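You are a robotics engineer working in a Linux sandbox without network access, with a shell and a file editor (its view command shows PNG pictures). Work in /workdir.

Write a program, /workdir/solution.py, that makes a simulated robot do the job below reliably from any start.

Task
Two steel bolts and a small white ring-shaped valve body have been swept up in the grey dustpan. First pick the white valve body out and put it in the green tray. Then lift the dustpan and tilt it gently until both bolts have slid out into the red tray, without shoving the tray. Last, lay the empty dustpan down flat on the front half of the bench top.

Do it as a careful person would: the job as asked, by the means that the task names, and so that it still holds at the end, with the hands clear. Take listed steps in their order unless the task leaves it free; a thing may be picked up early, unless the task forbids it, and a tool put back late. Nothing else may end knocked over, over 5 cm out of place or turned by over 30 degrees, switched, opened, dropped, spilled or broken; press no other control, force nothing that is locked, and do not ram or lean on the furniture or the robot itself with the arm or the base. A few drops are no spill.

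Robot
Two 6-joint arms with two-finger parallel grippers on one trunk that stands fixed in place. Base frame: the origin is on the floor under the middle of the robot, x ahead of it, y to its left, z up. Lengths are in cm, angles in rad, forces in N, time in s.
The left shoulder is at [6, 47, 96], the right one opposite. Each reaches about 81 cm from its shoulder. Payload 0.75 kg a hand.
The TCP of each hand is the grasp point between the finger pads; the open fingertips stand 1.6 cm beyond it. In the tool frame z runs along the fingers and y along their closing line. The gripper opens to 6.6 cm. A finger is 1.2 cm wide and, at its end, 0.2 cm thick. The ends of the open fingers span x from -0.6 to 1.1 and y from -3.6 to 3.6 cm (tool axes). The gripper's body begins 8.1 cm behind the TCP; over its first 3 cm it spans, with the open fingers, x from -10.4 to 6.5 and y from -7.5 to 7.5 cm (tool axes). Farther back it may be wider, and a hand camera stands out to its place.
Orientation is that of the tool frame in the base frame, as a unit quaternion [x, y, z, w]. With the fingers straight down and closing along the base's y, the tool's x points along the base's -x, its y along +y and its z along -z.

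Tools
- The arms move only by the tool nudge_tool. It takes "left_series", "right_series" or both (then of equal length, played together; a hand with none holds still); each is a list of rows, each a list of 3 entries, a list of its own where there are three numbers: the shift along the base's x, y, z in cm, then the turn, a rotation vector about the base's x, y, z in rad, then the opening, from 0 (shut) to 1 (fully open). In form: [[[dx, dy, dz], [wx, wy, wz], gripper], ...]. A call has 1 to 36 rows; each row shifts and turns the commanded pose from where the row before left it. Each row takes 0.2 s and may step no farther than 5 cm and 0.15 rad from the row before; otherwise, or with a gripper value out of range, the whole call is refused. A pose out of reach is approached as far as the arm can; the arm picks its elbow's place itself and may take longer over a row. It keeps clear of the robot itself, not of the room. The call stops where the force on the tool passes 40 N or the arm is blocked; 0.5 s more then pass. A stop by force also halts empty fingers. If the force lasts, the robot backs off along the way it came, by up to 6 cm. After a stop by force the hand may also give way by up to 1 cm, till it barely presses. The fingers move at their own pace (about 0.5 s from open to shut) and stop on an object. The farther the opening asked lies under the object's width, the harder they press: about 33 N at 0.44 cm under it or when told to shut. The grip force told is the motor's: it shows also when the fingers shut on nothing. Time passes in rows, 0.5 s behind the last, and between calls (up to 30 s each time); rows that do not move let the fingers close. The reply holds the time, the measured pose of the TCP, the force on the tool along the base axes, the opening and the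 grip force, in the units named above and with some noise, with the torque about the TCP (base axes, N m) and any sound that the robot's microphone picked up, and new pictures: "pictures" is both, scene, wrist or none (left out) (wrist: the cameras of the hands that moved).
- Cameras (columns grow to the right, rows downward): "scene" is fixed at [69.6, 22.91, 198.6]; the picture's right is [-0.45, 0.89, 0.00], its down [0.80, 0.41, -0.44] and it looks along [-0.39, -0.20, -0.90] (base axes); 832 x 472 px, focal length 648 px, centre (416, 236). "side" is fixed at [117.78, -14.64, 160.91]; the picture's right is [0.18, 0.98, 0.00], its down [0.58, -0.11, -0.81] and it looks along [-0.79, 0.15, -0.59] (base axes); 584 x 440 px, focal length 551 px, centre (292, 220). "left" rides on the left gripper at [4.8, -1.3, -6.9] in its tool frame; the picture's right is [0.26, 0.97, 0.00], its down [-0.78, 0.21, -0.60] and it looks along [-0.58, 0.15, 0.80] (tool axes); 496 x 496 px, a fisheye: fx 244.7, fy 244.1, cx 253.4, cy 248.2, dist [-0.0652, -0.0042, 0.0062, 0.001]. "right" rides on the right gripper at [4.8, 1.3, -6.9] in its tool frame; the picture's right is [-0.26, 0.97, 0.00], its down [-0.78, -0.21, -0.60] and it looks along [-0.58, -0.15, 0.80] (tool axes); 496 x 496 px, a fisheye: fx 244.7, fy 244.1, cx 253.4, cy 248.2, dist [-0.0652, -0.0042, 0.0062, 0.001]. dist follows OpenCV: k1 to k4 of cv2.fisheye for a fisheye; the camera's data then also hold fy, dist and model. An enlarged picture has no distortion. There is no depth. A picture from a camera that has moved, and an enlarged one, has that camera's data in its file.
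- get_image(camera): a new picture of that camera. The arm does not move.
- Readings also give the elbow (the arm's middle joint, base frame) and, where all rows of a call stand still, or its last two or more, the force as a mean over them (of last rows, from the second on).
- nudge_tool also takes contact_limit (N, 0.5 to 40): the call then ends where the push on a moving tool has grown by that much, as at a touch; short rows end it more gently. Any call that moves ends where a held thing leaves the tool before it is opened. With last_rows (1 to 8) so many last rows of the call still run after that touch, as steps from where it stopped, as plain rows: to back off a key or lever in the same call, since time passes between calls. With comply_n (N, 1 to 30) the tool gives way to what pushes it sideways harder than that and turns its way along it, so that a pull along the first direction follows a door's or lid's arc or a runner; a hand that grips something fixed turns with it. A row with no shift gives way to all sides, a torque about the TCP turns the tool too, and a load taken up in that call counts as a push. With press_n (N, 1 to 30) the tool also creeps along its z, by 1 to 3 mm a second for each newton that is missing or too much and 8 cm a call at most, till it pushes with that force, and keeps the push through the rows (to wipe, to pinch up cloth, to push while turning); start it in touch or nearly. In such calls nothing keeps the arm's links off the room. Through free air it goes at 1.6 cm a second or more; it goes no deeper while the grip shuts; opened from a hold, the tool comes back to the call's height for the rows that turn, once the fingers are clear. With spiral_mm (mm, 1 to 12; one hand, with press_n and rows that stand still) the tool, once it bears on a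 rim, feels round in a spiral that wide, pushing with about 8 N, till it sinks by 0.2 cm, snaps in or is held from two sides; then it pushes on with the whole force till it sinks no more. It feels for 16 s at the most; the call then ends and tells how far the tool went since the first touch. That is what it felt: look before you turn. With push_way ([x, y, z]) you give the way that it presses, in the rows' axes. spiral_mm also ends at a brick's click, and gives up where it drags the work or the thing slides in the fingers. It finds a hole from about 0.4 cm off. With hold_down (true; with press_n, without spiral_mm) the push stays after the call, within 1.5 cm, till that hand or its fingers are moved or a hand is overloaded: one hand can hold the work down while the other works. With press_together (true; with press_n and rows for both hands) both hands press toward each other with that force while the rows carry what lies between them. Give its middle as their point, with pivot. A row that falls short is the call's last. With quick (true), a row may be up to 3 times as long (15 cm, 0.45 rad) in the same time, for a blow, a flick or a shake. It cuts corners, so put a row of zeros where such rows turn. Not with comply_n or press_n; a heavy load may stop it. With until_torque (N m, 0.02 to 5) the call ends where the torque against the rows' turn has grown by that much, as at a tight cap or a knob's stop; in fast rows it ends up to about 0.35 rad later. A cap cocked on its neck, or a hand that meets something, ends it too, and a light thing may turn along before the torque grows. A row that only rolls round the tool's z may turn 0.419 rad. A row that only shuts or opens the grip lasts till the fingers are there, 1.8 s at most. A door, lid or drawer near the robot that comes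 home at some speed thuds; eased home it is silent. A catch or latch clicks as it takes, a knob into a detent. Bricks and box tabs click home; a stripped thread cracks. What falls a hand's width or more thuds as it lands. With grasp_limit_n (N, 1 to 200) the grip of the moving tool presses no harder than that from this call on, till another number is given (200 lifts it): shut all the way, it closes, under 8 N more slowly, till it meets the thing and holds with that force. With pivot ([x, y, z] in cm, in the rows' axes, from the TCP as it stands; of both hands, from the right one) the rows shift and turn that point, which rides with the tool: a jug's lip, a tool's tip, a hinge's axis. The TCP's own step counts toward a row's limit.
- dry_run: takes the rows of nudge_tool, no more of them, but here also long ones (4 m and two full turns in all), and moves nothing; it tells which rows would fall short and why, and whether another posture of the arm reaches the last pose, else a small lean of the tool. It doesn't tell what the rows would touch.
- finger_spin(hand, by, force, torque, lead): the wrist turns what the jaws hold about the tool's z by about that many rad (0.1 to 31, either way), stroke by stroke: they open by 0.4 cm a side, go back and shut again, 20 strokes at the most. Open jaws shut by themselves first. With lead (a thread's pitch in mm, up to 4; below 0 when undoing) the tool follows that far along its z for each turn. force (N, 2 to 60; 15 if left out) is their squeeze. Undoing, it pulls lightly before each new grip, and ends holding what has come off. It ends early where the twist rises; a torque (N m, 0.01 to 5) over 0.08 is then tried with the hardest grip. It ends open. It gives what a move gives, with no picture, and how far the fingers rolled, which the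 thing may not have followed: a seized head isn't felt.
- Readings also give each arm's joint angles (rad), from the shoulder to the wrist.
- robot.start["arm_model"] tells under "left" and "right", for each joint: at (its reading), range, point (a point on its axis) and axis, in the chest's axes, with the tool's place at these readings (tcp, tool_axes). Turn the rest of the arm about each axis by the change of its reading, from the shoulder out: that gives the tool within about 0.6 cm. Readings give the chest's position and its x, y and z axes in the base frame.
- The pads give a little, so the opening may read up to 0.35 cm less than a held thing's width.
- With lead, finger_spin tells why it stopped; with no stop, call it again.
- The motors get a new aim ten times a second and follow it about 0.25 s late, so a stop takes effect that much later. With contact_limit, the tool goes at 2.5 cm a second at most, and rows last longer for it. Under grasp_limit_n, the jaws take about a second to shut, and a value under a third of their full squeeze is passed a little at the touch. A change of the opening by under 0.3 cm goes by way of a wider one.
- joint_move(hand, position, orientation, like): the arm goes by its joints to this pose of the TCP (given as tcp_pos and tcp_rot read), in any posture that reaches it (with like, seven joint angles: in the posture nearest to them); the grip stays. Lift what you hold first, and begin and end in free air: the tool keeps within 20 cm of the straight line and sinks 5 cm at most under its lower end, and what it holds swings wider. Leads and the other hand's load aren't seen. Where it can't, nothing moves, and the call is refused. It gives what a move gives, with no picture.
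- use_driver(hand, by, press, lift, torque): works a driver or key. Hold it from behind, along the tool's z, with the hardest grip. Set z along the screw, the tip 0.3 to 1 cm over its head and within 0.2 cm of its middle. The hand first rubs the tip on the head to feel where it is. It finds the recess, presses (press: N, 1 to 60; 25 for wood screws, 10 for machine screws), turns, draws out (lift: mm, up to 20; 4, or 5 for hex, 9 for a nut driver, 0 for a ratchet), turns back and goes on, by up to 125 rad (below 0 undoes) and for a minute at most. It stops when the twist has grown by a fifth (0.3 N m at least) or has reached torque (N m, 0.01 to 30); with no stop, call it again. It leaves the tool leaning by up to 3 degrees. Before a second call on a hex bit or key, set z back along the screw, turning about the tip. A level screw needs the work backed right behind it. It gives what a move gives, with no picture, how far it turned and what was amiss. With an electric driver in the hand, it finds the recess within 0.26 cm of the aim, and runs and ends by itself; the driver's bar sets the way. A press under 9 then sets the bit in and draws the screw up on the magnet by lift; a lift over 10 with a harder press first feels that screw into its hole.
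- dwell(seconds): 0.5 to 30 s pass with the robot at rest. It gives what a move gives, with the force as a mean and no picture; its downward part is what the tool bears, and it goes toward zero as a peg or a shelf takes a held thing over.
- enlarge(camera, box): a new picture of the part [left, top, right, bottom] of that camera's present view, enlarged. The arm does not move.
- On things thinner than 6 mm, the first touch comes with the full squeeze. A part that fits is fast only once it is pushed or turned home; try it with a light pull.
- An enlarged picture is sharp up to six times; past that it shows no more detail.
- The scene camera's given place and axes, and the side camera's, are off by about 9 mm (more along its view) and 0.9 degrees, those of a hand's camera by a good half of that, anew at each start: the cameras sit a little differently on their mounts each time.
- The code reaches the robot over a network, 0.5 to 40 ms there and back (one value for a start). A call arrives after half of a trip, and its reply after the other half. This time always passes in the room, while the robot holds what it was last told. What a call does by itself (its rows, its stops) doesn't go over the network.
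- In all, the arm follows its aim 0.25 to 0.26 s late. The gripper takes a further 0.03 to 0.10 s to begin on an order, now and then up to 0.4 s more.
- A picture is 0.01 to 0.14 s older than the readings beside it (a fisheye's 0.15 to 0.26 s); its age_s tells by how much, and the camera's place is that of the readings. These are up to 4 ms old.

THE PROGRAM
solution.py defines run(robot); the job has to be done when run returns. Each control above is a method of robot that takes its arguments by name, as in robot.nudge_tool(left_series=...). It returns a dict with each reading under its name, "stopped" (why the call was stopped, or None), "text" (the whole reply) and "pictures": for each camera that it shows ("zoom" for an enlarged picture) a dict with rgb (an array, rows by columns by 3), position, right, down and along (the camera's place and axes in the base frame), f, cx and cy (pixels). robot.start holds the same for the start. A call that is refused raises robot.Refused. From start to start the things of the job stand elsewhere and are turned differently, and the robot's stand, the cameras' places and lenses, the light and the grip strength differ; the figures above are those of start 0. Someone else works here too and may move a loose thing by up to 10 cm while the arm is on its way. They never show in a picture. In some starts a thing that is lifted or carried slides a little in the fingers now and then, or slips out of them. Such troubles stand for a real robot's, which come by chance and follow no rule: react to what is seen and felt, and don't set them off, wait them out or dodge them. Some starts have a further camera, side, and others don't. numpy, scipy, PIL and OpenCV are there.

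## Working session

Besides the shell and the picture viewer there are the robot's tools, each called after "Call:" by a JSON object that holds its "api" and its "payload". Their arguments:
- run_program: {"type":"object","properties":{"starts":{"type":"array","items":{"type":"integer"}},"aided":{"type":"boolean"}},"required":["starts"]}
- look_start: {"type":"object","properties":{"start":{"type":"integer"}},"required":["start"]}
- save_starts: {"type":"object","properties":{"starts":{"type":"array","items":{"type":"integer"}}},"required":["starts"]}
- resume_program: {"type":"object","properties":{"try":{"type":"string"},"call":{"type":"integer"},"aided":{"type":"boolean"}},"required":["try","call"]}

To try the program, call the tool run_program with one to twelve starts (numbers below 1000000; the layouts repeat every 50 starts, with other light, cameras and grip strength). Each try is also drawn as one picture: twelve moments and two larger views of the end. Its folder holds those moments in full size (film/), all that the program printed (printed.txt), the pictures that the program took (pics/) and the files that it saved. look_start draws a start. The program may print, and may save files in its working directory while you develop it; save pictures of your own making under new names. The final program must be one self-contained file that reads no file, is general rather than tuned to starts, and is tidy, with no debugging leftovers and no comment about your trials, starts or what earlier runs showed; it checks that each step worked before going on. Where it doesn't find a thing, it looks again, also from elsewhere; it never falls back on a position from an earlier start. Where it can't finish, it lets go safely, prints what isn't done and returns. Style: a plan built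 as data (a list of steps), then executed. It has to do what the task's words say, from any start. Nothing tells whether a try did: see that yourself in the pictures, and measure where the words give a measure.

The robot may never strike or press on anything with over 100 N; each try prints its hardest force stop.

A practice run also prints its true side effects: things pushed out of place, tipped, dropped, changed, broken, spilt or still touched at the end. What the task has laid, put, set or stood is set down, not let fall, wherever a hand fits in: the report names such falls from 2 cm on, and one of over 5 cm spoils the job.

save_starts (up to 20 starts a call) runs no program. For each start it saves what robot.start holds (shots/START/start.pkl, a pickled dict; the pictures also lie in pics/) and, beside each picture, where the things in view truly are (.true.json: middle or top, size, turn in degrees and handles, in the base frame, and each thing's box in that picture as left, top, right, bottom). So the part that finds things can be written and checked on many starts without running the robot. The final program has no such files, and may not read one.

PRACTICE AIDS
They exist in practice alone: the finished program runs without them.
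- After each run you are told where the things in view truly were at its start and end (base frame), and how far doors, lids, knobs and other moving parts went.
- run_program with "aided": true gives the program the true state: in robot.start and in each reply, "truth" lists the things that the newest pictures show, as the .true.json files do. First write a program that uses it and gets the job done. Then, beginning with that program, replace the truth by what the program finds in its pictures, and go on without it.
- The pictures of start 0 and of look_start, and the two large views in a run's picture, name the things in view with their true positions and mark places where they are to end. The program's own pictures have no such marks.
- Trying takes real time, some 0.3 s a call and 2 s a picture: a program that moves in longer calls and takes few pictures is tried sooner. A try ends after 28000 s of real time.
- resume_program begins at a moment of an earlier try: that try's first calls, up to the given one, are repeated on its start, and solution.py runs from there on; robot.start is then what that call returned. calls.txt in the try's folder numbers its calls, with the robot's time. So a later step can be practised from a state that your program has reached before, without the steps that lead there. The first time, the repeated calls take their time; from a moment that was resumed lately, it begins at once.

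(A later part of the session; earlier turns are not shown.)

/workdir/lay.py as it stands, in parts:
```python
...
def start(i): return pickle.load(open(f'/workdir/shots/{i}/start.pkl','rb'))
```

```bash
cd /workdir; cat src/a_geom.py src/b_shapes.py src/c_view.py src/d_sight.py
```

```text
"""Take the valve body out of the dustpan, pour the bolts into the red tray, lay the pan down.

Things are found by fitting their known outlines to the edges in a picture. The scene
camera gives their places and follows the carried pan; the hand cameras guide the grasps.
Lengths are in cm, angles in rad, poses are 4x4 matrices in the base frame.
"""
import itertools
from collections import namedtuple

import cv2
import numpy as np
from scipy import ndimage
from scipy.spatial import ConvexHull
from scipy.spatial.transform import Rotation

DEG = np.pi / 180
X, Y, Z = np.eye(3)
EITHER = ORIGIN = np.zeros(3)


# ---------------------------------------------------------------- geometry

def turn(vector):
    return Rotation.from_rotvec(vector).as_matrix()


def turn_vector(matrix):
    return Rotation.from_matrix(matrix).as_rotvec()


def pose(position=(0, 0, 0), rotation=np.eye(3)):
    result = np.eye(4)
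    result[:3, :3], result[:3, 3] = rotation, position
    return result


def place(frame, points):
    """Points given in a frame, in the frame's parent."""
    return np.asarray(points, float) @ frame[:3, :3].T + frame[:3, 3]


def within(frame, points):
    """Points given in a frame's parent, in the frame."""
    return (np.asarray(points, float) - frame[:3, 3]) @ frame[:3, :3]


def shifted(frame, shift):
    return pose(frame[:3, 3] + shift, frame[:3, :3])


def at_height(frame, height):
    return shifted(frame, (height - frame[2, 3]) * Z)


def anchored(rotation, point, at):
    """The pose with this rotation that puts its own `point` at `at`."""
    return pose(np.asarray(at) - rotation @ point, rotation)


def between(first, last, share, pivot=ORIGIN):
    """The pose part of the way from first to last, with the pivot on a straight line."""
    rotation = turn(share * turn_vector(last[:3, :3] @ first[:3, :3].T)) @ first[:3, :3]
    return anchored(rotation, pivot, (1 - share) * place(first, pivot) + share * place(last, pivot))


def apart(first, last):
    """Distance and angle between two poses."""
    return (np.linalg.norm(last[:3, 3] - first[:3, 3]),
            np.linalg.norm(turn_vector(last[:3, :3] @ first[:3, :3].T)))


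def heading(frame):
    return np.arctan2(frame[1, 0], frame[0, 0])


def tilt(frame):
    return np.arccos(np.clip(frame[2, 2], -1, 1))


def unit(vectors):
    return vectors / (np.linalg.norm(vectors, axis=-1, keepdims=True) + 1e-12)


def box(xs, ys, zs):
    return np.array(list(itertools.product(xs, ys, zs)), float)


def ring(radius, height, count):
    angles = np.arange(count) * 2 * np.pi / count
    return np.c_[radius * np.cos(angles), radius * np.sin(angles), np.full(count, height)]


# ---------------------------------------------------------------- shapes of the things

class Shape:
    """Points along the edges that a thing shows in a picture.

    A line is (start, end, way to its lighter side, normal, normal) and shows to an eye
    that both normals face. solids are convex, given by their corners, and hide lines.
    """

    def __init__(self, lines, solids=(), spacing=0.8):
        self.solids = [np.unique(ConvexHull(corners).equations.round(6), axis=0) for corners in solids]
        rows = []
        for a, b, *sides in np.array(lines, float):
            count = max(1, round(np.linalg.norm(b - a) / spacing))
            rows += [(a + (b - a) * (k + 0.5) / count, unit(b - a), *sides) for k in range(count)]
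        self.samples = np.array(rows)

    def seen_from(self, eye):
        """Place, direction and lighter side of the edge points that show from there."""
        facing = ((eye - self.samples[:, :1]) * self.samples[:, 3:]).sum(2) > 0
        samples = self.samples[facing.all(1)]
        rays = unit(eye - samples[:, 0])
        shown = np.ones(len(samples), bool)
        for faces in self.solids:
            slope = rays @ faces[:, :3].T + 1e-9
            cross = -(samples[:, 0] @ faces[:, :3].T + faces[:, 3] + 0.02) / slope
            enter = np.where(slope < 0, cross, 0).max(1).clip(0)
            shown &= np.where(slope > 0, cross, np.inf).min(1) <= enter
        return samples[shown].transpose(1, 0, 2)[:3]


def line(start, end, light=EITHER, face=Z):
    """A line on a face with this normal."""
    return start, end, light, face, face


def outline(corners, lighter=False):
    """The lines that may form the outline of a convex solid, which may be known to be lighter."""
    hull = ConvexHull(corners)
    return [(*corners[np.delete(face, k)], -(one + other) if lighter else EITHER, one, -other)
            for face, one, neighbours in zip(hull.simplices, hull.equations[:, :3], hull.neighbors)
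            for k, other in enumerate(hull.equations[neighbours, :3]) if one @ other < 0.99999]


def both_sides(parts):
    """These lines or solids, and their mirror images in the plane y = 0."""
    return [np.array(part, float) * (1, side, 1) for part in parts for side in (1, -1)]


BENCH_Z = 88.0

# The pan's frame lies under the middle of its back wall, with x toward the lip.
PAN_LENGTH, PAN_HALF, PAN_WALL, PAN_FLOOR, LIP_START = 21.67, 12.25, 4.83, 0.4, 17.09
LIP = np.array([PAN_LENGTH, 0, 0])
PAN_BOX = box((0, PAN_LENGTH), (-PAN_HALF, PAN_HALF), (0, PAN_WALL))
HANDLE = np.array([(x, width * c, height + thickness * s) for c, s, _ in ring(1, 0, 12)
                   for x, height, width, thickness in [(0.6, 4.26, 1.06, 1.0), (-3.0, 4.57, 1.25, 1.1),
                                                       (-9.5, 5.16, 1.13, 1.17), (-11.74, 5.31, 1.06, 1.0),
                                                       (-12.64, 5.43, 0.16, 0.1)]])
HANDLE_GRIP = np.array([-6.5, 0, 4.9])

VALVE_RADIUS, VALVE_BORE, VALVE_HEIGHT = 1.32, 0.85, 2.3
TRAY_SIZES = {"red": (18.6, 13.3, 4.5), "green": (17.3, 12.6, 4.0)}
TRAY_FLOOR = 0.3
CELL = 0.2  # spacing of the grids on which floors are searched


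def pan_shape():
    inner = PAN_HALF - 0.25
    rim = [(0.3, PAN_WALL), (5.13, PAN_WALL), (20.8, 0.28)]
    lines = [line((LIP_START, 0, 0.5), (LIP_START, inner, 0.5), -X),
             line((PAN_LENGTH, 0, 0.04), (PAN_LENGTH, inner, 0.04), X),
             line((0.25, 0, PAN_WALL), (0.25, inner, PAN_WALL), -X),
             line((-0.05, 0, PAN_WALL), (-0.05, inner, PAN_WALL), X + Z, -X),
             line((0, 0, 0), (0, inner, 0), face=-X),
             line((0, PAN_HALF, 0), (20.8, PAN_HALF, 0), face=Y)]
    for (x0, z0), (x1, z1) in zip(rim, rim[1:]):
        lines += [line((x0, inner, z0), (x1, inner, z1), Y), line((x0, PAN_HALF, z0), (x1, PAN_HALF, z1), Z - Y, Y)]
    for side in (-1, 1):
        rib, teeth = 9.03 + 0.25 * side, np.arange(2, 9) * 1.254 + 0.15 * side
        lines.append(line((2.65, rib, PAN_FLOOR), (11.05, rib, PAN_FLOOR), side * Y))
        lines += [line((0.5, y, PAN_WALL), (1.3, y, PAN_WALL), -side * Y) for y in teeth]
    side_wall = [(x, y, z) for x, top in rim for y in (12.05, 12.15) for z in (0, top)]
    back_wall = box((0.1, 0.2), (-inner, inner), (0, PAN_WALL))
    return Shape(outline(HANDLE) + both_sides(lines), [HANDLE, back_wall, *both_sides([side_wall])])


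def valve_shape():
    """The white ring of the valve body's upper end, about the body's middle."""
    lines = []
    for radius, light in ((VALVE_BORE, 1), (VALVE_RADIUS, -1)):
        corners = ring(radius, VALVE_HEIGHT / 2, 28)
        lines += [line(a, b, (a + b) * (light, light, 0)) for a, b in zip(corners, np.roll(corners, 1, 0))]
    return Shape(lines)


def fingers_shape():
    """The ends of the open fingers in the tool frame, as the hand's camera sees them."""
    return Shape(both_sides([line((-0.03, 3.28, 1.6), (0.86, 3.28, 1.6), Z, X),
                             line((-0.03, 3.28, 1.6), (-1.12, 3.57, -1.4), -X, X),
                             line((0.86, 3.65, 1.6), (1.42, 4.67, -1.0), X + Y, X)]), spacing=0.2)


def tray_box(colour):
    length, width, height = TRAY_SIZES[colour]
    return box((-length / 2, length / 2), (-width / 2, width / 2), (0, height))


PAN, VALVE, FINGERS = pan_shape(), valve_shape(), fingers_shape()
TRAYS = {colour: Shape(outline(tray_box(colour), lighter=True)) for colour in TRAY_SIZES}
# ---------------------------------------------------------------- pictures

class View:
    """A picture with its camera; `correction` moves the camera from its given pose."""

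    def __init__(self, picture, correction=np.eye(4)):
        self.rgb = np.asarray(picture["rgb"], np.float32)
        axes = np.array([picture["right"], picture["down"], picture["along"]]).T
        self.frame = correction @ pose(picture["position"], axes)
        self.eye = self.frame[:3, 3]
        self.focal = np.array([picture["f"], picture.get("fy", picture["f"])])
        self.centre = np.array([picture["cx"], picture["cy"]])
        self.fisheye = picture["dist"] if picture.get("model") == "fisheye" else None
        self.size = np.array(self.rgb.shape[1::-1])

    def pixels(self, points):
        local = within(self.frame, points)
        if self.fisheye is None:
            return local[..., :2] / local[..., 2:] * self.focal + self.centre
        angle = np.arctan2(np.linalg.norm(local[..., :2], axis=-1), local[..., 2])
        radius = angle * np.polyval([*self.fisheye[::-1], 1], angle ** 2)
        return unit(local[..., :2]) * radius[..., None] * self.focal + self.centre

    def point(self, pixels, height):
        """Where the rays of these pixels reach that height (not for a fisheye)."""
        flat = (np.asarray(pixels) - self.centre) / self.focal
        rays = flat @ self.frame[:3, :2].T + self.frame[:3, 2]
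        return self.eye + rays * (height - self.eye[2]) / rays[..., 2:]

    def sample(self, image, points):
        """The image's values at a grid of points in the room."""
        grid = self.pixels(points).astype(np.float32)
        return cv2.remap(image, grid, None, cv2.INTER_LINEAR, borderMode=cv2.BORDER_REPLICATE)

    def covered(self, points):
        """Mask of the pixels covered by the convex solid with these corners."""
        mask = np.zeros(self.rgb.shape[:2], np.uint8)
        return cv2.fillConvexPoly(mask, cv2.convexHull(self.pixels(points).round().astype(np.int32)), 1) > 0

    def lightness(self):
        return np.log(self.rgb.max(2) + 20)

    def tint(self, colour):
        """How far red or green stands out over the other two channels."""
        own = {"red": 0, "green": 1}[colour]
        lead = self.rgb[..., own] - np.delete(self.rgb, own, 2).max(2)
        return (lead / (self.rgb.max(2) + 30)).clip(0)


def grid(xs, ys, height):
    """Points of a level grid: x along the rows' index, y along the columns'."""
    return np.stack(np.broadcast_arrays(xs[:, None], ys[None, :], height), -1)


class Edges:
    """The edges of an image of a view, to which shapes are fitted."""

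    WAYS = 16

    def __init__(self, view, image, weakest=0.012):
        self.view = view
        smooth = cv2.GaussianBlur(image, (0, 0), 1.0)
        self.slopes = [cv2.Sobel(smooth, cv2.CV_32F, *axis) / 8 for axis in ((1, 0), (0, 1))]
        self.weakest = max(weakest, 3.0 * float(np.percentile(np.hypot(*self.slopes), 40)))
        scaled = [(slope * 4000).astype(np.int16) for slope in self.slopes]
        edge = cv2.Canny(*scaled, 2800 * self.weakest, 5600 * self.weakest, L2gradient=True) > 0
        way = np.arctan2(self.slopes[1], self.slopes[0])
        signed = np.array([
            cv2.distanceTransform(np.uint8(~edge | (np.cos(way - angle) < 0.92)), cv2.DIST_L2, 3)
            for angle in np.arange(self.WAYS) * 2 * np.pi / self.WAYS])
        half = self.WAYS // 2
        self.distance = np.concatenate([signed, np.minimum(signed[:half], signed[half:])])

    def project(self, samples, rotations, positions):
        """Pixels and normals (toward the lighter side) of edge points, for many poses."""
        points, along, light = (part @ rotations.transpose(0, 2, 1) for part in samples)
        points = points + positions[:, None]
        pixels = self.view.pixels(points)
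        tangent = unit(self.view.pixels(points + 0.01 * along) - pixels)
        side = np.where((np.cross(points - self.view.eye, along) * light).sum(-1) < 0, -1, 1)
        return pixels, np.stack([-tangent[..., 1], tangent[..., 0]], -1) * side[..., None]

    def gaps(self, samples, rotations, positions):
        """Pixels from each edge point to the nearest picture edge that runs the same way."""
        pixels, normals = self.project(samples, rotations, positions)
        way = np.rint(np.arctan2(normals[..., 1], normals[..., 0]) * self.WAYS / (2 * np.pi)).astype(int)
        layer = np.where(samples[2].any(1), way % self.WAYS, self.WAYS + way % (self.WAYS // 2))
        whole = np.rint(pixels).astype(int)
        inside = whole.clip(0, self.view.size - 1)
        return np.where((whole == inside).all(-1), self.distance[layer, inside[..., 1], inside[..., 0]], np.inf)

    def fit(self, shape, guess, spread, pivot=ORIGIN, tries=1500):
        """Pose of the shape near the guess, and the share of its edges found there.

        spread is how far the guess may be off: three shifts and three turns about the
        shape's point `pivot`, along the base's axes.
        """
        spread, hinge = np.asarray(spread, float), place(guess, pivot)

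        def poses(steps):
            rotations = turn(steps[:, 3:] * spread[3:]) @ guess[:3, :3]
            return rotations, hinge + steps[:, :3] * spread[:3] - rotations @ pivot

        def single(step):
            rotations, positions = poses(step[None])
            return pose(positions[0], rotations[0])

        results = []
        for step in self.search(shape.seen_from(within(guess, self.view.eye)), poses, spread > 0, tries):
            for reach in (5, 3, 2, 2):
                samples = shape.seen_from(within(single(step), self.view.eye))
                step = self.polish(samples, poses, step, reach)
            gaps = self.gaps(samples, *poses(step[None]))[0]
            share = (gaps < 1.5).sum() / max(np.isfinite(gaps).sum(), 0.7 * len(gaps))
            results.append((share - 0.002 * step @ step, share, single(step)))
        _, share, best = max(results, key=lambda result: result[0])
        return best, share

    def search(self, samples, poses, free, tries):
        """A few different promising steps from the guess, by random search that narrows down."""
        random = np.random.default_rng(0)
        samples = samples[:, ::max(1, samples.shape[1] // 70)]
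        probes, _ = self.project(samples, *poses(np.vstack([np.zeros(6), np.eye(6)])))
        swing = np.linalg.norm(probes[1:] - probes[0], axis=-1).mean(1) + 1e-6
        steps = np.vstack([np.zeros(6), random.normal(size=(tries, 6)) * free])
        for reach, keep in zip(np.geomspace(np.clip(swing.max() / 3, 4, 16), 3, 6), (40, 30, 20, 12, 8, 3)):
            rotations, positions = poses(steps)
            cost = np.minimum(self.gaps(samples, rotations, positions) / reach, 1).mean(1)
            order = np.argsort(cost + 0.003 * (steps ** 2).sum(1))[:300]
            spots, _ = self.project(samples[:, ::6], rotations[order], positions[order])
            kept = []
            while len(order) and len(kept) < keep:
                kept.append(steps[order[0]])
                other = np.linalg.norm(spots - spots[0], axis=-1).mean(1) > 0.7 * reach
                order, spots = order[other], spots[other]
            jitter = random.normal(size=(tries // 3, 6)) * np.minimum(0.45 * reach / swing, 0.5) * free
            steps = np.vstack([kept, np.resize(kept, jitter.shape) + jitter])
        return kept

    def polish(self, samples, poses, step, reach):
        """One least-squares step that draws the edge points onto the picture's edges nearby."""
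        pixels, normals = self.project(samples, *poses(step + np.vstack([np.zeros(6), 0.01 * np.eye(6)])))
        normal = normals[0]
        offsets = np.arange(-reach, reach + 0.1, 0.25)
        line = pixels[0][:, None] + offsets[:, None] * normal[:, None]
        across = sum(ndimage.map_coordinates(slope, [line[..., 1], line[..., 0]], order=1) * normal[:, [axis]]
                     for axis, slope in enumerate(self.slopes))
        across = ndimage.gaussian_filter1d(np.where(samples[2].any(1)[:, None], across, abs(across)), 2)
        peak = (across * np.exp(-0.5 * (offsets / reach) ** 2)
                * (across >= ndimage.maximum_filter1d(across, 3, mode="constant", cval=np.inf)))
        found = peak.max(1) > 0.6 * self.weakest
        miss = offsets[peak.argmax(1)][found]
        rate = ((pixels[1:] - pixels[0]) * normal).sum(-1).T[found] / 0.01
        change = np.zeros(6)
        for _ in range(5):
            weight = 0.5 / (1 + ((miss - rate @ change) / (0.4 * reach)) ** 2)
            change = np.linalg.solve(rate.T * weight @ rate + np.eye(6), rate.T * weight @ miss - step)
        return step + change


# ---------------------------------------------------------------- finding the things

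class Setback(Exception):
    """A check has failed."""


def expect(condition, complaint):
    if not condition:
        raise Setback(complaint)


def leeway(level, height=0, tip=0, yaw=0):
    """How far a guessed pose may be off: shifts in cm, turns in degrees."""
    return np.array([level, level, height, tip * DEG, tip * DEG, yaw * DEG])


class SceneCamera:
    def __init__(self, robot):
        self.robot = robot
        self.correction = pose()

    def wide(self):
        return View(self.robot.get_image(camera="scene")["pictures"]["scene"], self.correction)

    def zoom(self, points, margin):
        """An enlarged view of these points and so many cm around them."""
        whole = View(self.robot.start["pictures"]["scene"], self.correction)
        pixels = whole.pixels(np.reshape(points, (-1, 1, 3)) + ring(margin, 0, 12)).reshape(-1, 2)
        corners = *pixels.min(0).clip(0, whole.size - 80), *pixels.max(0).clip(80, whole.size)
        reply = self.robot.enlarge(camera="scene", box=[int(value) for value in corners])
        return View(reply["pictures"]["zoom"], self.correction)


def find_tray(view, colour, last=None):
    """Pose of the tray, or None. Near its last pose it is found even if mostly hidden."""
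    tint, corners = view.tint(colour), tray_box(colour)
    labels, _ = ndimage.label(tint > 0.15)
    guesses = [] if last is None else [(last, leeway(0.2, yaw=1)), (last, leeway(5, yaw=12))]
    for label in np.argsort(-np.bincount(labels.ravel())[1:])[:3] + 1:
        spots = view.point(np.argwhere(labels == label)[:, ::-1], BENCH_Z + corners[:, 2].mean())
        middle, sides, angle = cv2.minAreaRect(spots[:, :2].astype(np.float32))
        if min(sides) > 11.5 and 15 < max(sides) < 28:
            yaw = (angle + 90 * (sides[1] > sides[0])) * DEG
            guesses.append((pose((*middle, BENCH_Z), turn(yaw * Z)), leeway(1, yaw=5)))
    edges = Edges(view, tint.clip(0, 0.3), weakest=0.03)
    for guess, spread in guesses:
        tray, share = edges.fit(TRAYS[colour], guess, spread)
        inside = labels[view.covered(place(tray, corners * (1.06, 1.08, 1))) & (labels > 0)]
        if share > (0.2 if guess is last else 0.6) and len(inside) > 0.97 * np.isin(labels, np.unique(inside)).sum():
            return tray
    return None


def things_in_tray(view, colour, tray):
    """Area in cm2 that things of another colour cover on the tray's floor."""
    length, width, height = TRAY_SIZES[colour]
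    half = np.array([length, width]) / 2 - 0.6
    spots = grid(*(np.arange(-reach, reach, CELL) for reach in half), 1.2)
    eye = within(tray, view.eye)
    at_rim = spots + (eye - spots) * (height - 1.2) / (eye[2] - 1.2)
    foreign = view.sample(view.tint(colour), place(tray, spots))
    foreign = (foreign < 0.5 * np.median(foreign)) & (abs(at_rim[..., :2]) < half).all(-1)
    return ndimage.binary_opening(foreign).sum() * CELL ** 2


def things_in_pan(view, pan):
    """Points, in the pan's frame, of the bright things that lie on its floor."""
    spots = grid(np.arange(1.0, LIP_START - 0.5, CELL), np.arange(1.0 - PAN_HALF, PAN_HALF - 1.0, CELL), 1.3)
    light = ndimage.grey_opening(ndimage.gaussian_filter(view.sample(view.lightness(), place(pan, spots)), 0.7), 3)
    bright = (light > np.median(light) + 0.1) & (ndimage.white_tophat(light, round(3 / CELL)) > 0.18)
    labels, _ = ndimage.label(bright)
    return spots[bright & (np.bincount(labels.ravel())[labels] * CELL ** 2 > 0.6)]


def clutter_beyond(view, pan):
    """Points on the bench, around the front of the resting pan, that dark or coloured things cover."""
    spots = place(pan, grid(np.arange(0, PAN_LENGTH + 4, 0.5), np.arange(-27, 27, 0.5), 1.0))
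    darkest = view.sample(view.rgb.min(2), spots)
    outside = view.sample(np.uint8(view.covered(place(pan, PAN.samples[:, 0]))), spots) == 0
    return spots[ndimage.binary_opening(outside & (darkest < 0.5 * np.percentile(darkest, 80)))]
```

```bash
cd /workdir; cat src/e_arm.py src/f_plans.py
```

```text
# ---------------------------------------------------------------- the arms

UPPER_ARM, UPPER_ARM_BEND, FOREARM, HAND = 30.59, 0.196, 30.0, 20.0
JOINT_RANGES = np.array([(-2.2, 2.2), (-1.81, 1.22), (0.04, 3.1), (-3.05, 3.05), (0, 2.2), (-3.05, 3.05)])
FULL_OPENING = 6.6


def pointing(bearing, lean):
    """Tool rotation with level jaws and the fingers leaning from straight down toward a bearing."""
    return turn(bearing * Z) @ turn((np.pi - lean) * Y)


def hand_clearance(tool, opening, points):
    """Least distance from the fingers, camera and body of a hand to these points."""
    half = opening / 2
    low, high = np.array([((-0.6, half, 0), (1.1, half + 0.7, 1.6)), ((-1.3, half, -3), (1.6, half + 2, 0)),
                          ((-1.8, half, -8), (2.0, half + 4, -3)), ((3.3, 0, -8.1), (6.2, 3, -6.7)),
                          ((-10.4, 0, -14), (6.5, 7.5, -8.1))]).transpose(1, 0, 2)
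    local = within(tool, points)[:, None]
    local[..., 1] = abs(local[..., 1])
    return np.linalg.norm(local - local.clip(low, high), axis=-1).min()


class Arm:
    """An arm whose readings are corrected by what its camera sees."""

    def __init__(self, robot, hand):
        self.robot, self.hand = robot, hand
        self.side = 1 if hand == "left" else -1
        self.shoulder = np.array(robot.start["chest position"]) + (6, 47 * self.side, 0)
        self.parking = pose(self.shoulder + (17, 13 * self.side, 21), pointing(0.65 * self.side, 0))
        self.offset, self.twist = np.zeros(3), np.eye(3)
        self.note(robot.start)
        self.mount = self.find_mount(robot.start["pictures"][hand])
        self.opening = FULL_OPENING
        self.aim = self.reading[:3, 3]

    def note(self, reply):
        rotation = Rotation.from_quat(reply[f"{self.hand}_tcp_rot"]).as_matrix()
        self.reading = pose(reply[f"{self.hand}_tcp_pos"], rotation)
        self.width = reply[f"{self.hand}_grip_width"]
        if reply.get("stopped"):
            self.aim = self.reading[:3, 3]
            raise Setback(f"the {self.hand} arm stopped ({reply['stopped']})")

    @property
    def pose(self):
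        return pose(self.reading[:3, 3] + self.offset, self.twist @ self.reading[:3, :3])

    @property
    def sag(self):
        """How far the tool hangs below where it was sent."""
        return self.aim[2] - self.reading[2, 3]

    def posture(self, tool):
        """Joint angles for a tool pose, and the distance from shoulder to wrist."""
        wrist = place(tool, -HAND * Z) - self.shoulder
        reach = np.linalg.norm(wrist)
        bearing, slope = np.arctan2(wrist[1], wrist[0]), np.arccos(wrist[2] / reach)
        upper, lower = (np.arccos(np.clip((a * a + reach * reach - b * b) / (2 * a * reach), -1, 1))
                        for a, b in ((UPPER_ARM, FOREARM), (FOREARM, UPPER_ARM)))
        rest = (turn(bearing * Z) @ turn((slope + lower) * Y)).T @ tool[:3, :3]
        return np.array([bearing, slope - upper - UPPER_ARM_BEND, upper + lower + UPPER_ARM_BEND,
                         np.arctan2(rest[1, 2], rest[0, 2]), tilt(rest), np.arctan2(rest[2, 1], -rest[2, 0])]), reach

    def strain(self, tool):
        """0 for a pose well within reach, 1 at the arm's limits and more beyond."""
        angles, reach = self.posture(tool)
        room = np.r_[(UPPER_ARM + FOREARM - 1.5 - reach) / 5, ((angles[:, None] - JOINT_RANGES) * (3, -3)).ravel()]
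        return ((1 - room).clip(0) ** 2).sum()

    def play(self, steps):
        rows = [[list(map(float, shift)), list(map(float, rotation)), self.opening / FULL_OPENING]
                for shift, rotation in steps]
        self.aim = self.aim + sum(shift for shift, _ in steps)
        for first in range(0, len(rows), 36):
            self.note(self.robot.nudge_tool(**{f"{self.hand}_series": rows[first:first + 36]}))

    def move(self, goal, speed=10.0, turn_speed=0.4, pivot=ORIGIN):
        """Ease to the goal, with the tool's point `pivot` on a straight line."""
        start = self.pose
        distance, angle = apart(start, goal)
        times = np.linspace(0, 1, 2 + int(max(distance / speed, angle / turn_speed) / 0.2))
        path = [between(start, goal, share, pivot) for share in (*(times ** 2 * (3 - 2 * times)), 1)]
        self.play([(b[:3, 3] - a[:3, 3], turn_vector(b[:3, :3] @ a[:3, :3].T)) for a, b in zip(path, path[1:])])

    def settle(self, goal, tolerance=0.3, pivot=ORIGIN, **speeds):
        """Move to the goal and make up for what the soft joints fall short."""
        for _ in range(6):
            self.move(goal, pivot=pivot, **speeds)
            distance, angle = apart(self.pose @ pose(pivot), goal @ pose(pivot))
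            if distance < tolerance and angle < max(0.02, tolerance / 30):
                break
        expect(distance < tolerance + 1.5, f"the {self.hand} hand did not get to its place")

    def swing(self, goal):
        """Go through free air by the joints, in the posture that the plans reckon with."""
        angles = np.insert(self.posture(goal)[0] * (-self.side, 1, 1, -self.side, 1, -self.side), 2, 0)
        self.note(self.robot.joint_move(hand=self.hand, position=goal[:3, 3].tolist(), like=angles.tolist(),
                                        orientation=Rotation.from_matrix(goal[:3, :3]).as_quat().tolist()))
        self.aim, self.offset, self.twist = goal[:3, 3], np.zeros(3), np.eye(3)

    def rise(self, height):
        if self.pose[2, 3] < height - 3:
            self.settle(at_height(self.pose, height), tolerance=3)

    def approach(self, goal):
        """Come down to the goal from above."""
        self.rise(self.parking[2, 3] - 6)
        self.swing(at_height(goal, self.parking[2, 3] - 6))
        self.settle(goal, tolerance=1)

    def park(self):
        if apart(self.reading, self.parking)[0] > 4:
            self.rise(self.parking[2, 3] - 6)
            self.swing(self.parking)

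    def grip(self, opening):
        self.opening = opening
        self.play([(ORIGIN, ORIGIN)] * 3)

    def find_mount(self, picture):
        """Tell from the open fingertips how the camera sits on the hand."""
        view = View(picture, np.linalg.inv(self.reading))
        edges = Edges(view, view.lightness(), weakest=0.03)
        fingers, share = edges.fit(FINGERS, pose(), leeway(0.5, 0.5, 0.3, 0.3), view.eye, tries=3000)
        return np.linalg.inv(fingers) if share > 0.75 else None

    def look(self):
        picture = self.robot.get_image(camera=self.hand)["pictures"][self.hand]
        if self.mount is None:
            self.mount = self.find_mount(picture)
        expect(self.mount is not None, f"the {self.hand} camera does not show the fingertips")
        view = View(picture, self.pose @ self.mount @ np.linalg.inv(self.reading))
        return Edges(view, view.lightness())

    def align(self, edges, shape, known, spread):
        """Correct the readings by where the hand's camera shows a thing whose pose is known."""
        seen, share = edges.fit(shape, known, spread, within(known, edges.view.eye), tries=6000)
        expect(share > 0.35, f"the {self.hand} camera does not show the thing where it was")
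        true = known @ np.linalg.inv(seen) @ self.pose
        self.offset, self.twist = true[:3, 3] - self.reading[:3, 3], true[:3, :3] @ self.reading[:3, :3].T


# ---------------------------------------------------------------- choosing grasps and poses

PINCH = np.array([0.35, 0, 0.9])  # where the valve body's middle is held, in the tool frame
PINCH_OPENING, HANDLE_OPENING = 4.8, 5.2
CARRY_Z = BENCH_Z + 6.3  # underside of a carried thing: just clear of all rims
CARRY_PITCH, STEEPEST_PITCH = -3 * DEG, 36 * DEG
BOLT_ROW = np.array([0.9, 5.9])  # half size of the two bolts as they leave the lip


def rim_points(frame, corners):
    """Points along the upper rim of an upright box."""
    top = corners[[1, 3, 7, 5]]
    return place(frame, np.linspace(top, np.roll(top, 1, 0), 30).reshape(-1, 3))


def choose_pinch(arm, valve, obstacles):
    """The tool pose that holds the valve body with least strain and clear of the obstacles."""
    def cost(choice):
        tool = anchored(pointing(*choice), PINCH, valve)
        crowding = max(0, 1.3 - hand_clearance(tool, PINCH_OPENING, obstacles))
        return 2 * arm.strain(tool) + 3 * crowding ** 2 + choice[1] ** 2 + 0.03 * arm.posture(tool)[0][5] ** 2

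    choices = itertools.product(np.arange(-180, 180, 10) * DEG, np.arange(0, 46, 5) * DEG)
    return anchored(pointing(*min(choices, key=cost)), PINCH, valve)


def choose_release(arm, tray):
    """The tool pose that stands the held valve body in the middle of the green tray."""
    spot = place(tray, (TRAY_FLOOR + VALVE_HEIGHT / 2) * Z)
    rim = rim_points(tray, tray_box("green"))
    tools = [anchored(turn(yaw * Z) @ arm.pose[:3, :3], PINCH, spot) for yaw in np.arange(-90, 91, 10) * DEG]
    return min(tools, key=lambda tool: 3 * arm.strain(tool) + 0.2 * apart(tool, arm.pose)[1]
               - min(2, hand_clearance(tool, PINCH_OPENING, rim)))


def handle_grip(skew):
    """Tool pose in the pan's frame: one finger along the top of the handle, one along its underside."""
    rotation = turn(2 * DEG * Y) @ turn(skew * Z) @ turn(-90 * DEG * X) @ pointing(0, 90 * DEG)
    return anchored(rotation, (0.25, 0.3, -0.5), HANDLE_GRIP - 0.5 * X)


def pouring(tray, yaw, pitch, aside=0):
    """Pose of the pan with its lip just over the red tray; the bolts lie `aside` of its middle."""
    lip = tray[:3, 3] - turn(yaw * Z) @ (2.5, aside, 0)
    lip[2] = CARRY_Z + PAN_LENGTH * max(0, -np.sin(pitch))
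    return anchored(turn(yaw * Z) @ turn(pitch * Y), LIP, lip)


def choose_pouring_yaw(arm, grip, trays):
    """Cost and heading of the best pour: within reach, the row of bolts well inside the rim."""
    inside = np.array(TRAY_SIZES["red"][:2]) / 2 - 0.6
    green_rim = rim_points(trays["green"], tray_box("green"))

    def cost(yaw):
        tools = [pouring(trays["red"], yaw, pitch) @ grip for pitch in np.linspace(CARRY_PITCH, STEEPEST_PITCH, 3)]
        room = (inside - abs(turn((yaw - heading(trays["red"])) * Z)[:2, :2]) @ BOLT_ROW).min()
        return 4 * max(map(arm.strain, tools)) - room + 0.5 * yaw ** 2 - min(2, hand_clearance(tools[0], 2, green_rim))

    return min((cost(yaw), yaw) for yaw in np.arange(-90, 31, 3) * DEG)


def choose_handle_grip(arm, pan, trays):
    """The straightest grip, which is the firmest, with which the arm can both lift and pour."""
    def cost(skew):
        grip = handle_grip(skew)
        return 4 * arm.strain(pan @ grip) + choose_pouring_yaw(arm, grip, trays)[0] + 5 * skew ** 2

    return handle_grip(min(np.arange(12, 31, 6) * DEG, key=cost))


def choose_resting_place(former, obstacles):
    """A flat pose of the pan near its former one that keeps clear of the obstacles."""
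    local = within(former, obstacles)[:, :2]

    def cost(shift):
        gaps = local - local.clip(PAN_BOX[0, :2] + shift[:2], PAN_BOX[-1, :2] + shift[:2])
        return 0.5 * abs(shift[0]) + 0.1 * abs(shift[1]) - min(2, np.linalg.norm(gaps, axis=1).min())

    return former @ pose(min(box((-1, -0.5, 0), np.arange(-12, 12.1, 0.25), [0]), key=cost))
```

```bash
cd /workdir; cat src/g_job.py; cat devwrap.py mk.sh pr.sh dev.py lay.py rp.py mont.py
```

```text
# ---------------------------------------------------------------- the job

class Job:
    """What is known about the things, and the actions of the plan."""

    def __init__(self, robot):
        self.camera = SceneCamera(robot)
        self.left, self.right = Arm(robot, "left"), Arm(robot, "right")
        self.trays = {"red": None, "green": None}
        self.pan = self.pan_home = self.grip = self.clutter = self.contents = self.valve = None

    def survey(self):
        """With both arms out of the way, find the trays and the resting pan; gives a close view."""
        self.left.park()
        self.right.park()
        wide = self.camera.wide()
        pan, share = Edges(wide, wide.lightness()).fit(PAN, pose((38, 0, BENCH_Z)), (10, 14, 0, 0, 0, 0.25),
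                                                       LIP / 2, tries=20000)
        expect(share > 0.45, "the dustpan is not to be seen")
        view = self.camera.zoom(place(pan, np.vstack([PAN_BOX, HANDLE])), 2)
        edges = Edges(view, view.lightness())
        pan, share = edges.fit(PAN, pan, leeway(0.7, 1.5, 0.5, 1), LIP / 2)
        expect(share > 0.45, "the dustpan does not lie flat on the bench")
        lift = (BENCH_Z - place(pan, LIP / 2)[2]) * Z
        self.pan = anchored(turn(heading(pan) * Z), LIP / 2, place(pan, LIP / 2) + lift)
        self.camera.correction = shifted(self.camera.correction, lift)
        for seen in (wide, view):
            seen.frame[:3, 3] += lift
        for colour in self.trays:
            self.follow_tray(wide, colour)
        self.contents = things_in_pan(view, self.pan)
        self.clutter = clutter_beyond(wide, self.pan)
        return edges

    def follow_tray(self, view, colour):
        tray = find_tray(view, colour, self.trays[colour])
        expect(tray is not None, f"the {colour} tray is not to be seen")
        self.trays[colour] = tray

    def rims(self):
        return np.vstack([rim_points(tray, tray_box(colour)) for colour, tray in self.trays.items()])

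    # The valve body, with the left hand.

    def pick_valve(self):
        arm, edges = self.left, self.survey()
        valve, share = edges.fit(VALVE, self.pan @ pose((9, 0, PAN_FLOOR + VALVE_HEIGHT / 2)), leeway(6), tries=10000)
        expect(share > 0.6, "the valve body is not to be seen")
        others = place(self.pan, self.contents)
        others = others[np.linalg.norm(others - valve[:3, 3], axis=1) > 2.2]
        walls = place(self.pan, PAN.samples[PAN.samples[:, 0, 2] > 1, 0])
        pinch = choose_pinch(arm, valve[:3, 3], np.vstack([others, walls, self.rims()]))
        arm.grip(FULL_OPENING)
        arm.approach(pinch @ pose(-13 * Z))
        arm.align(arm.look(), PAN, self.pan, leeway(1.8, 1.2, 3, 3))
        arm.grip(PINCH_OPENING)
        for stand_off, spread in ((5, leeway(0.6, 0.3)), (1.5, leeway(0.3, 0.2))):
            arm.settle(shifted(pinch, stand_off * Z), speed=5)
            arm.align(arm.look(), VALVE, valve, spread)
        arm.settle(pinch, speed=3)
        arm.grip(0)
        self.check_valve_held()
        arm.settle(shifted(arm.pose, (CARRY_Z - BENCH_Z) * Z), tolerance=0.7, speed=4)
        self.check_valve_held()

    def check_valve_held(self):
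        expect(1.9 < self.left.width < 3.3, "the valve body is not between the fingers")

    def put_valve(self):
        arm = self.left
        for _ in range(4):
            self.follow_tray(self.camera.wide(), "green")
            release = choose_release(arm, self.trays["green"])
            above = shifted(release, (CARRY_Z - BENCH_Z) * Z)
            if apart(arm.pose, above)[0] < 1.5:
                break
            arm.settle(above, tolerance=0.7, speed=7)
            self.check_valve_held()
        arm.settle(shifted(release, 0.8 * Z), tolerance=0.5, speed=4)
        arm.move(shifted(release, -0.2 * Z), speed=1.5)
        arm.grip(PINCH_OPENING)
        arm.park()
        self.check_valve_in_tray()

    def check_valve_in_tray(self):
        view = self.camera.zoom(self.trays["green"][:3, 3], 20)
        self.follow_tray(view, "green")
        expect(things_in_tray(view, "green", self.trays["green"]) > 2, "the valve body is not in the green tray")

    # The dustpan, with the right hand.

    def lift_pan(self):
        arm = self.right
        self.survey()
        self.pan_home = self.pan
        grip = choose_handle_grip(arm, self.pan, self.trays)
        arm.grip(FULL_OPENING)
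        arm.approach(self.pan @ shifted(grip, (-9, -6, 8.5)))
        arm.align(arm.look(), PAN, self.pan, leeway(1.8, 1.2, 3, 3))
        arm.grip(HANDLE_OPENING)
        arm.settle(self.pan @ shifted(grip, (-2, -4.5, 8)), tolerance=0.7, speed=6)
        for shift in ((-2, -4.5, 0.3), ORIGIN):
            arm.settle(self.pan @ shifted(grip, shift), speed=4)
            arm.align(arm.look(), PAN, self.pan, leeway(0.3, 0.3, 0.7, 0.7))
        arm.settle(self.pan @ grip, tolerance=0.25)
        arm.grip(0)
        self.check_pan_held()
        self.grip = np.linalg.inv(self.pan) @ arm.pose
        self.carry(self.pan @ pose((-1, 0, CARRY_Z - BENCH_Z), turn(CARRY_PITCH * Y)), speed=3)

    def check_pan_held(self):
        expect(1.9 < self.right.width < 3.0, "the dustpan's handle is not squarely between the fingers")

    def follow_pan(self):
        """See how the carried pan sits in the hand, what lies in it and where the red tray is."""
        self.check_pan_held()
        guess = self.right.pose @ np.linalg.inv(self.grip)
        view = self.camera.zoom(np.vstack([place(guess, PAN_BOX), place(self.trays["red"], tray_box("red"))]), 3)
        self.pan, share = Edges(view, view.lightness()).fit(PAN, guess, leeway(1, 1, 2.5, 3), HANDLE_GRIP, tries=4000)
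        expect(share > 0.35, "the dustpan has swung round in the fingers")
        self.grip = np.linalg.inv(self.pan) @ self.right.pose
        self.contents = things_in_pan(view, self.pan)
        self.follow_tray(view, "red")

    def carry(self, goal, speed=4.0, turn_speed=0.1, tolerance=1.0):
        for _ in range(8):
            way = np.linalg.norm(place(goal, PAN_BOX) - place(self.pan, PAN_BOX), axis=1).max()
            if way < tolerance:
                return
            stop = between(self.pan @ self.grip, goal @ self.grip, 1 / np.ceil(way / 22))
            self.right.settle(stop, 0.6, within(self.grip, LIP), speed=speed, turn_speed=turn_speed)
            self.follow_pan()
        expect(way < 2.5, "the dustpan does not follow the hand")

    def pour_bolts(self):
        _, yaw = choose_pouring_yaw(self.right, self.grip, self.trays)
        for pitch, turn_speed in ((CARRY_PITCH, 0.12), (14 * DEG, 0.08), (21 * DEG, 0.03), (28 * DEG, 0.03)):
            self.carry(pouring(self.trays["red"], yaw, pitch), turn_speed=turn_speed)
        self.carry(shifted(pouring(self.trays["red"], yaw, 0), 3 * Z), tolerance=3)

    def lay_pan_down(self):
        arm = self.right
        rest = choose_resting_place(self.pan_home, np.vstack([self.clutter, self.rims()]))
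        self.carry(at_height(rest, CARRY_Z + 0.5), turn_speed=0.12)
        self.carry(shifted(rest, 1.5 * Z), speed=3, tolerance=0.8)
        arm.move(shifted(rest @ self.grip, -np.clip(arm.sag, 0.5, 3.5) * Z), speed=1.5)
        self.follow_pan()
        self.release_pan()
        self.survey()

    def release_pan(self):
        arm = self.right
        self.grip = None
        arm.grip(HANDLE_OPENING)
        arm.settle(shifted(arm.pose, self.pan[:3, :3] @ (-2, -5, 0.3)), tolerance=0.7, speed=4)
        arm.park()


Step = namedtuple("Step", "goal action back")

PLAN = [
    Step("pick the valve body out of the dustpan", Job.pick_valve, back=0),
    Step("put the valve body in the green tray", Job.put_valve, back=1),
    Step("lift the dustpan", Job.lift_pan, back=0),
    Step("pour the bolts into the red tray", Job.pour_bolts, back=1),
    Step("lay the dustpan down on the bench", Job.lay_pan_down, back=2),
]


def run(robot):
    job = Job(robot)
    index = setbacks = 0
    while index < len(PLAN):
        step = PLAN[index]
        try:
            step.action(job)
            index += 1
        except (Setback, robot.Refused) as trouble:
            print(f"Could not {step.goal}: {trouble}.")
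            job.camera.wide()
            job.camera.zoom(place(job.pan, PAN_BOX), 10)
            setbacks += 1
            index -= step.back
            if setbacks > 2 or job.grip is not None:
                return
            if job.right.pose[2, 3] < 100:
                job.release_pan()
            job.left.grip(PINCH_OPENING)


# ==== dev
import pickle as _pk, time as _tm
np.set_printoptions(precision=2,suppress=True,linewidth=220)
_LOG=[]; _TR={}
def _ps(T): return '%s%s'%(T[:3,3],Rotation.from_matrix(T[:3,:3]).as_euler('ZYX',degrees=True).round(1))
class _R:
    def __init__(s,r): s._r=r; s.start=r.start; s.Refused=r.Refused; s.n=0
    def __getattr__(s,name):
        def call(**kw):
            r=getattr(s._r,name)(**kw); s.n+=1
            _LOG.append((s.n,name,kw,{k:v for k,v in r.items() if k!='pictures'}))
            h=kw.get('hand') or ('left' if 'left_series' in kw else 'right' if 'right_series' in kw else None)
            if h:
                d=np.sum([x[0] for x in kw[h+'_series']],0) if name=='nudge_tool' else ''
                print('  #%d t%.0f'%(s.n,r['t']),name[:5],h[0],d,'->',np.array(r[h+'_tcp_pos']),'F',np.round(r[h+'_contact_force']),'w',r[h+'_grip_width'],r['stopped'] or '',*[(k,v) for k,v in r.items() if 'sound' in k or 'heard' in k or 'reach' in k])
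            else:
                print('  #%d'%s.n,name,kw['camera'],' | '.join('%s %s y%d t%d z%s'%(t['name'][:5],t['centre'],t['yaw'],t['tilt'],t['foot_top_z'][0]) for t in r.get('truth',[]) if t['name'] in('dustpan','bolt','valve body','scrap tray','passed tray') and _new(t)))
            return r
        return call
def _new(t):
    k=(t['name'],tuple(t['centre']),t['yaw']); n=k not in _TR; _TR[k]=1; return n
_fit=Edges.fit
def _fit2(s,shape,guess,spread,*a,**k):
    T,sh=_fit(s,shape,guess,spread,*a,**k); nm=[n for n,v in globals().items() if v is shape]
    if nm: print('     fit',nm[0],_ps(T),'d',T[:3,3]-guess[:3,3],(turn_vector(T[:3,:3]@guess[:3,:3].T)/DEG).round(1),'share %.2f'%sh); _LOG.append((0,'fit',nm[0],s.view.frame.copy(),guess,T,sh))
    return T,sh
Edges.fit=_fit2
def _wrap(name,fmt):
    f=globals()[name]
    def g(*a,**k):
        r=f(*a,**k); print('    ',name,fmt(r,*a)); return r
    globals()[name]=g
_wrap('find_tray',lambda r,*a:(a[1],None if r is None else _ps(r)))
_wrap('things_in_tray',lambda r,*a:r)
_wrap('things_in_pan',lambda r,*a:(round(len(r)*.04,1),r.min(0)[:2],r.max(0)[:2]) if len(r) else 0)
_wrap('choose_pinch',lambda r,arm,v,o,*a:(r[:3,2],r[:3,1],round(arm.posture(r)[1],1),round(hand_clearance(r,PINCH_OPENING,o),2)))
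_wrap('choose_pouring_yaw',lambda r,*a:np.array([r[0],r[1]/DEG]))
_wrap('choose_handle_grip',lambda r,*a:round(np.arcsin(r[1,2])/DEG))
_wrap('choose_resting_place',lambda r,f,*a:within(f,r[:3,3]))
def _step(s):
    def act(job): print('==',s.goal); s.action(job)
    return s._replace(action=act)
PLAN=[_step(s) for s in PLAN]
_run=run
def run(robot):
    t0=_tm.process_time()
    try: _run(_R(robot))
    except Exception:
        import traceback; print(traceback.format_exc())
    finally:
        _pk.dump(_LOG,open('log.pkl','wb')); print('cpu %.0f'%(_tm.process_time()-t0)); print('\n'*3000)
cd /workdir; cat src/[a-z]_*.py > clean.py; if [ "$1" = final ]; then cp clean.py solution.py; else cat clean.py devwrap.py > solution.py; fi; python3 -c "import solution" && wc -l clean.py
R=${1:-$(ls -d /workdir/runs/* | tail -1)}; grep -v "^$" $R/printed.txt | sed 's/ T \[[^]]*\]//; s/  \[\]$//' | cut -c1-${2:-175}
import glob,pickle,time,json,sys,os
for f in sorted(glob.glob('/workdir/src/[a-f]_*.py')): exec(compile(open(f).read(),f,'exec'))
from lay import truth,start
from mont import mont
np.set_printoptions(precision=2,suppress=True,linewidth=200)
def load(f):
    p=json.load(open(f[:-4]+'.json')); p['rgb']=cv2.imread(f)[:,:,::-1]; return p
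def true_pan(i):
    t=truth(i)['dustpan']; return pose(np.array(t['centre'])+[-4.52,0,-3.2])
def draw(view,items,k=2,crop=True,m=25):
    im=cv2.resize(view.rgb[:,:,::-1].astype(np.uint8),None,fx=k,fy=k,interpolation=cv2.INTER_CUBIC); allp=[]
    for (shape,T),c in zip(items,[(0,0,255),(255,0,0),(0,255,255),(255,0,255),(0,255,0)]*3):
        s=shape.seen_from(within(T,view.eye)); px=(view.pixels(place(T,s[0]))+.5)*k-.5; allp.append(px)
        for u in px: cv2.circle(im,(int(round(u[0])),int(round(u[1]))),1,c,-1)
    if crop and allp:
        a=np.vstack(allp); lo=(a.min(0)-m).clip(0).astype(int); hi=(a.max(0)+m).astype(int); im=im[lo[1]:hi[1],lo[0]:hi[0]]
    return im
def ps(T): return '%s %s'%(T[:3,3],Rotation.from_matrix(T[:3,:3]).as_euler('ZYX',degrees=True).round(1))
def rd(r,h): return pose(r[h+'_tcp_pos'],Rotation.from_quat(r[h+'_tcp_rot']).as_matrix())
import pickle,json,glob,os,numpy as np
def truth(i):
    th={}
    for f in sorted(glob.glob(f'/workdir/shots/{i}/pics/*.true.json')):
        for t in json.load(open(f))['things']:
            if t['name']=='valve body' and t['size'][2]>2.4: continue
            th[t['name']]=t
    return th
def start(i): return pickle.load(open(f'/workdir/shots/{i}/start.pkl','rb'))
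from dev import *
def replay(run,want=lambda e,call,r:True):
    L=pickle.load(open(run+'/log.pkl','rb')); fs=sorted(f for f in glob.glob(run+'/pics/*.png') if not os.path.basename(f).startswith('000')); k=-1
    for e in L:
        if e[1]!='fit':
            call=e; k+=e[1] in('get_image','enlarge'); continue
        if want(e,call,call[3]):
            v=View(load(fs[k])); v.frame[:]=e[3]; yield v,e,call
if __name__=='__main__':
    ims=[draw(v,[(globals()[e[2]],e[5])],2,False) for v,e,c in replay(sys.argv[1],lambda e,c,r:c[2]['camera']!='scene')]
    mont(ims,'pics/b.png',4,560)
import sys,cv2,numpy as np
def mont(files,out,cols=3,h=472):
    ims=[]
    for f in files:
        im=cv2.imread(f) if isinstance(f,str) else f
        s=h/im.shape[0]; im=cv2.resize(im,None,fx=s,fy=s,interpolation=cv2.INTER_AREA if s<1 else cv2.INTER_CUBIC)[:h]
        if isinstance(f,str): cv2.putText(im,'/'.join(f.split('/')[-3::2])[:-4],(5,16),0,.5,(0,0,255),1)
        ims.append(im)
    rows=[np.hstack(ims[i:i+cols]) for i in range(0,len(ims),cols)]
    W=max(r.shape[1] for r in rows)
    cv2.imwrite(out,np.vstack([np.pad(r,((0,0),(0,W-r.shape[1]),(0,0))) for r in rows]))
if __name__=='__main__':
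    mont(sys.argv[4:],sys.argv[1],int(sys.argv[2]),int(sys.argv[3]))
```

```bash
cd /workdir; sh pr.sh runs/013_start1 200 | head -16; for s in 2 4 21 15 23; do sh pr.sh runs/013_start$s 200 | grep -m1 choose_pinch; done;  sh pr.sh runs/012_start6 200 | grep -m1 choose_pinch; python3 - <<'E'
from dev import *
s=start(1)
for h in ('left','right'):
  for j in s['arm_model'][h]['joints'] if 'joints' in s['arm_model'][h] else s['arm_model'][h].items(): print(j)
E
```

```text
     fit FINGERS [ 0.23 -0.26 -0.18][0. 0. 0.] d [ 0.23 -0.26 -0.18] [0. 0. 0.] share 1.00
     fit FINGERS [-0.56 -0.7  -0.33][-0.3 -0.1  0.2] d [-0.56 -0.7  -0.33] [ 0.2 -0.1 -0.3] share 0.94
== pick the valve body out of the dustpan
  #1 t2 joint l  -> [ 23.5   60.2  116.48] F [8. 5. 5.] w 6.61 
  #2 t5 joint r  -> [ 23.32 -60.21 116.54] F [ 9. -6. 11.] w 6.61 
  #3 get_image scene valve [42.7, 7.0, 89.5] y-90 t0 z88.4 | passe [40.0, 34.6, 90.0] y-131 t0 z88.0 | dustp [38.9, -1.0, 91.2] y0 t0 z88.0 | scrap [52.4, -33.9, 90.2] y94 t0 z88.0 | bolt [42.7, 2.0, 
     fit PAN [35.98 -1.35 88.  ][0.1 0.  0. ] d [-2.02 -1.35  0.  ] [0.  0.  0.1] share 0.95
  #4 enlarge scene 
     fit PAN [35.96 -1.29 86.71][ 0.  -0.4  0.2] d [-0.02  0.06 -1.29] [ 0.2 -0.4 -0. ] share 0.93
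     find_tray ('red', '[ 53.9  -34.37  88.  ][3.7 0.  0. ]')
     find_tray ('green', '[40.93 34.88 88.  ][48.8  0.   0. ]')
     things_in_pan (1.2, array([8.4 , 6.95]), array([9.4 , 8.55]))
     fit VALVE [44.23  6.72 89.55][0. 0. 0.] d [-0.73  8.    0.  ] [0. 0. 0.] share 0.95
     choose_pinch (array([ 0.  , -0.17, -0.98]), array([1., 0., 0.]), np.float64(55.1), np.float64(1.02))
  #5 t10 nudge l [0. 0. 0.] -> [ 23.38  60.21 116.49] F [6. 4. 3.] w 6.61 
Could not pick the valve body out of the dustpan: it found no way there; nothing moved.
     choose_pinch (array([ 0.  , -0.17, -0.98]), array([1., 0., 0.]), np.float64(54.9), np.float64(1.03))
     choose_pinch (array([ 0.09, -0.49, -0.87]), array([0.98, 0.17, 0.  ]), np.float64(58.5), np.float64(0.46))
     choose_pinch (array([ 0.  , -0.34, -0.94]), array([1., 0., 0.]), np.float64(56.3), np.float64(0.88))
     choose_pinch (array([ 0.  , -0.34, -0.94]), array([1., 0., 0.]), np.float64(55.6), np.float64(0.94))
     choose_pinch (array([ 0.  , -0.34, -0.94]), array([1., 0., 0.]), np.float64(54.5), np.float64(0.96))
     choose_pinch (array([ 0.09, -0.49, -0.87]), array([0.98, 0.17, 0.  ]), np.float64(55.8), np.float64(0.42))
('at', [-0.00035, -0.33772, 0.0, 1.58424, -0.00087, 1.90014, -0.00367])
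('range', [[-3.05433, 3.05433], [-1.81514, 1.22173], [0.0, 0.0], [0.03491, 3.10669], [-3.05433, 3.05433], [-1.8326, 2.19911], [-3.05433, 3.05433]])
('point', [[6.0, 47.0, -4.81], [6.0, 47.0, 0.0], [6.0, 47.0, 0.0], [1.68, 47.0, 30.28], [20.64, 47.01, 36.65], [30.11, 47.01, 39.84], [30.06, 47.02, 29.36]])
('axis', [[0.0, 0.0, -1.0], [-0.0004, 1.0, 0.0], [0.0, 0.0, 0.0], [-0.0004, 1.0, 0.0], [-0.9479, -0.0004, -0.3187], [-0.0007, 1.0, 0.0008], [0.005, -0.0008, 1.0]])
('slides', [False, False, False, False, False, False, False])
('tcp', [30.02, 47.03, 19.86])
('tool_axes', [[-1.0, 0.0022, 0.0042], [0.0022, 1.0, 0.0008], [-0.0042, 0.0008, -1.0]])
('at', [0.86307, 0.13003, 0.0, 0.98384, -0.0007, 2.03732, 0.86167])
('range', [[-3.05433, 3.05433], [-1.81514, 1.22173], [0.0, 0.0], [0.03491, 3.10669], [-3.05433, 3.05433], [-1.8326, 2.19911], [-3.05433, 3.05433]])
('point', [[6.0, -47.0, -4.8], [6.0, -47.0, 0.0], [6.0, -47.0, 0.0], [12.37, -39.56, 28.97], [24.04, -25.92, 37.8], [29.87, -19.1, 42.21], [29.81, -19.18, 31.74]])
('axis', [[0.0, 0.0, 1.0], [-0.7599, 0.6501, 0.0], [0.0, 0.0, 0.0], [-0.7599, 0.6501, 0.0], [0.5834, 0.6819, 0.4412], [-0.7597, 0.6503, -0.0007], [-0.0057, -0.0077, -1.0]])
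('slides', [False, False, False, False, False, False, False])
('tcp', [29.76, -19.25, 22.24])
('tool_axes', [[-1.0, -0.0004, 0.0049], [-0.0004, 1.0, -0.0077], [-0.0049, -0.0077, -1.0]])
```

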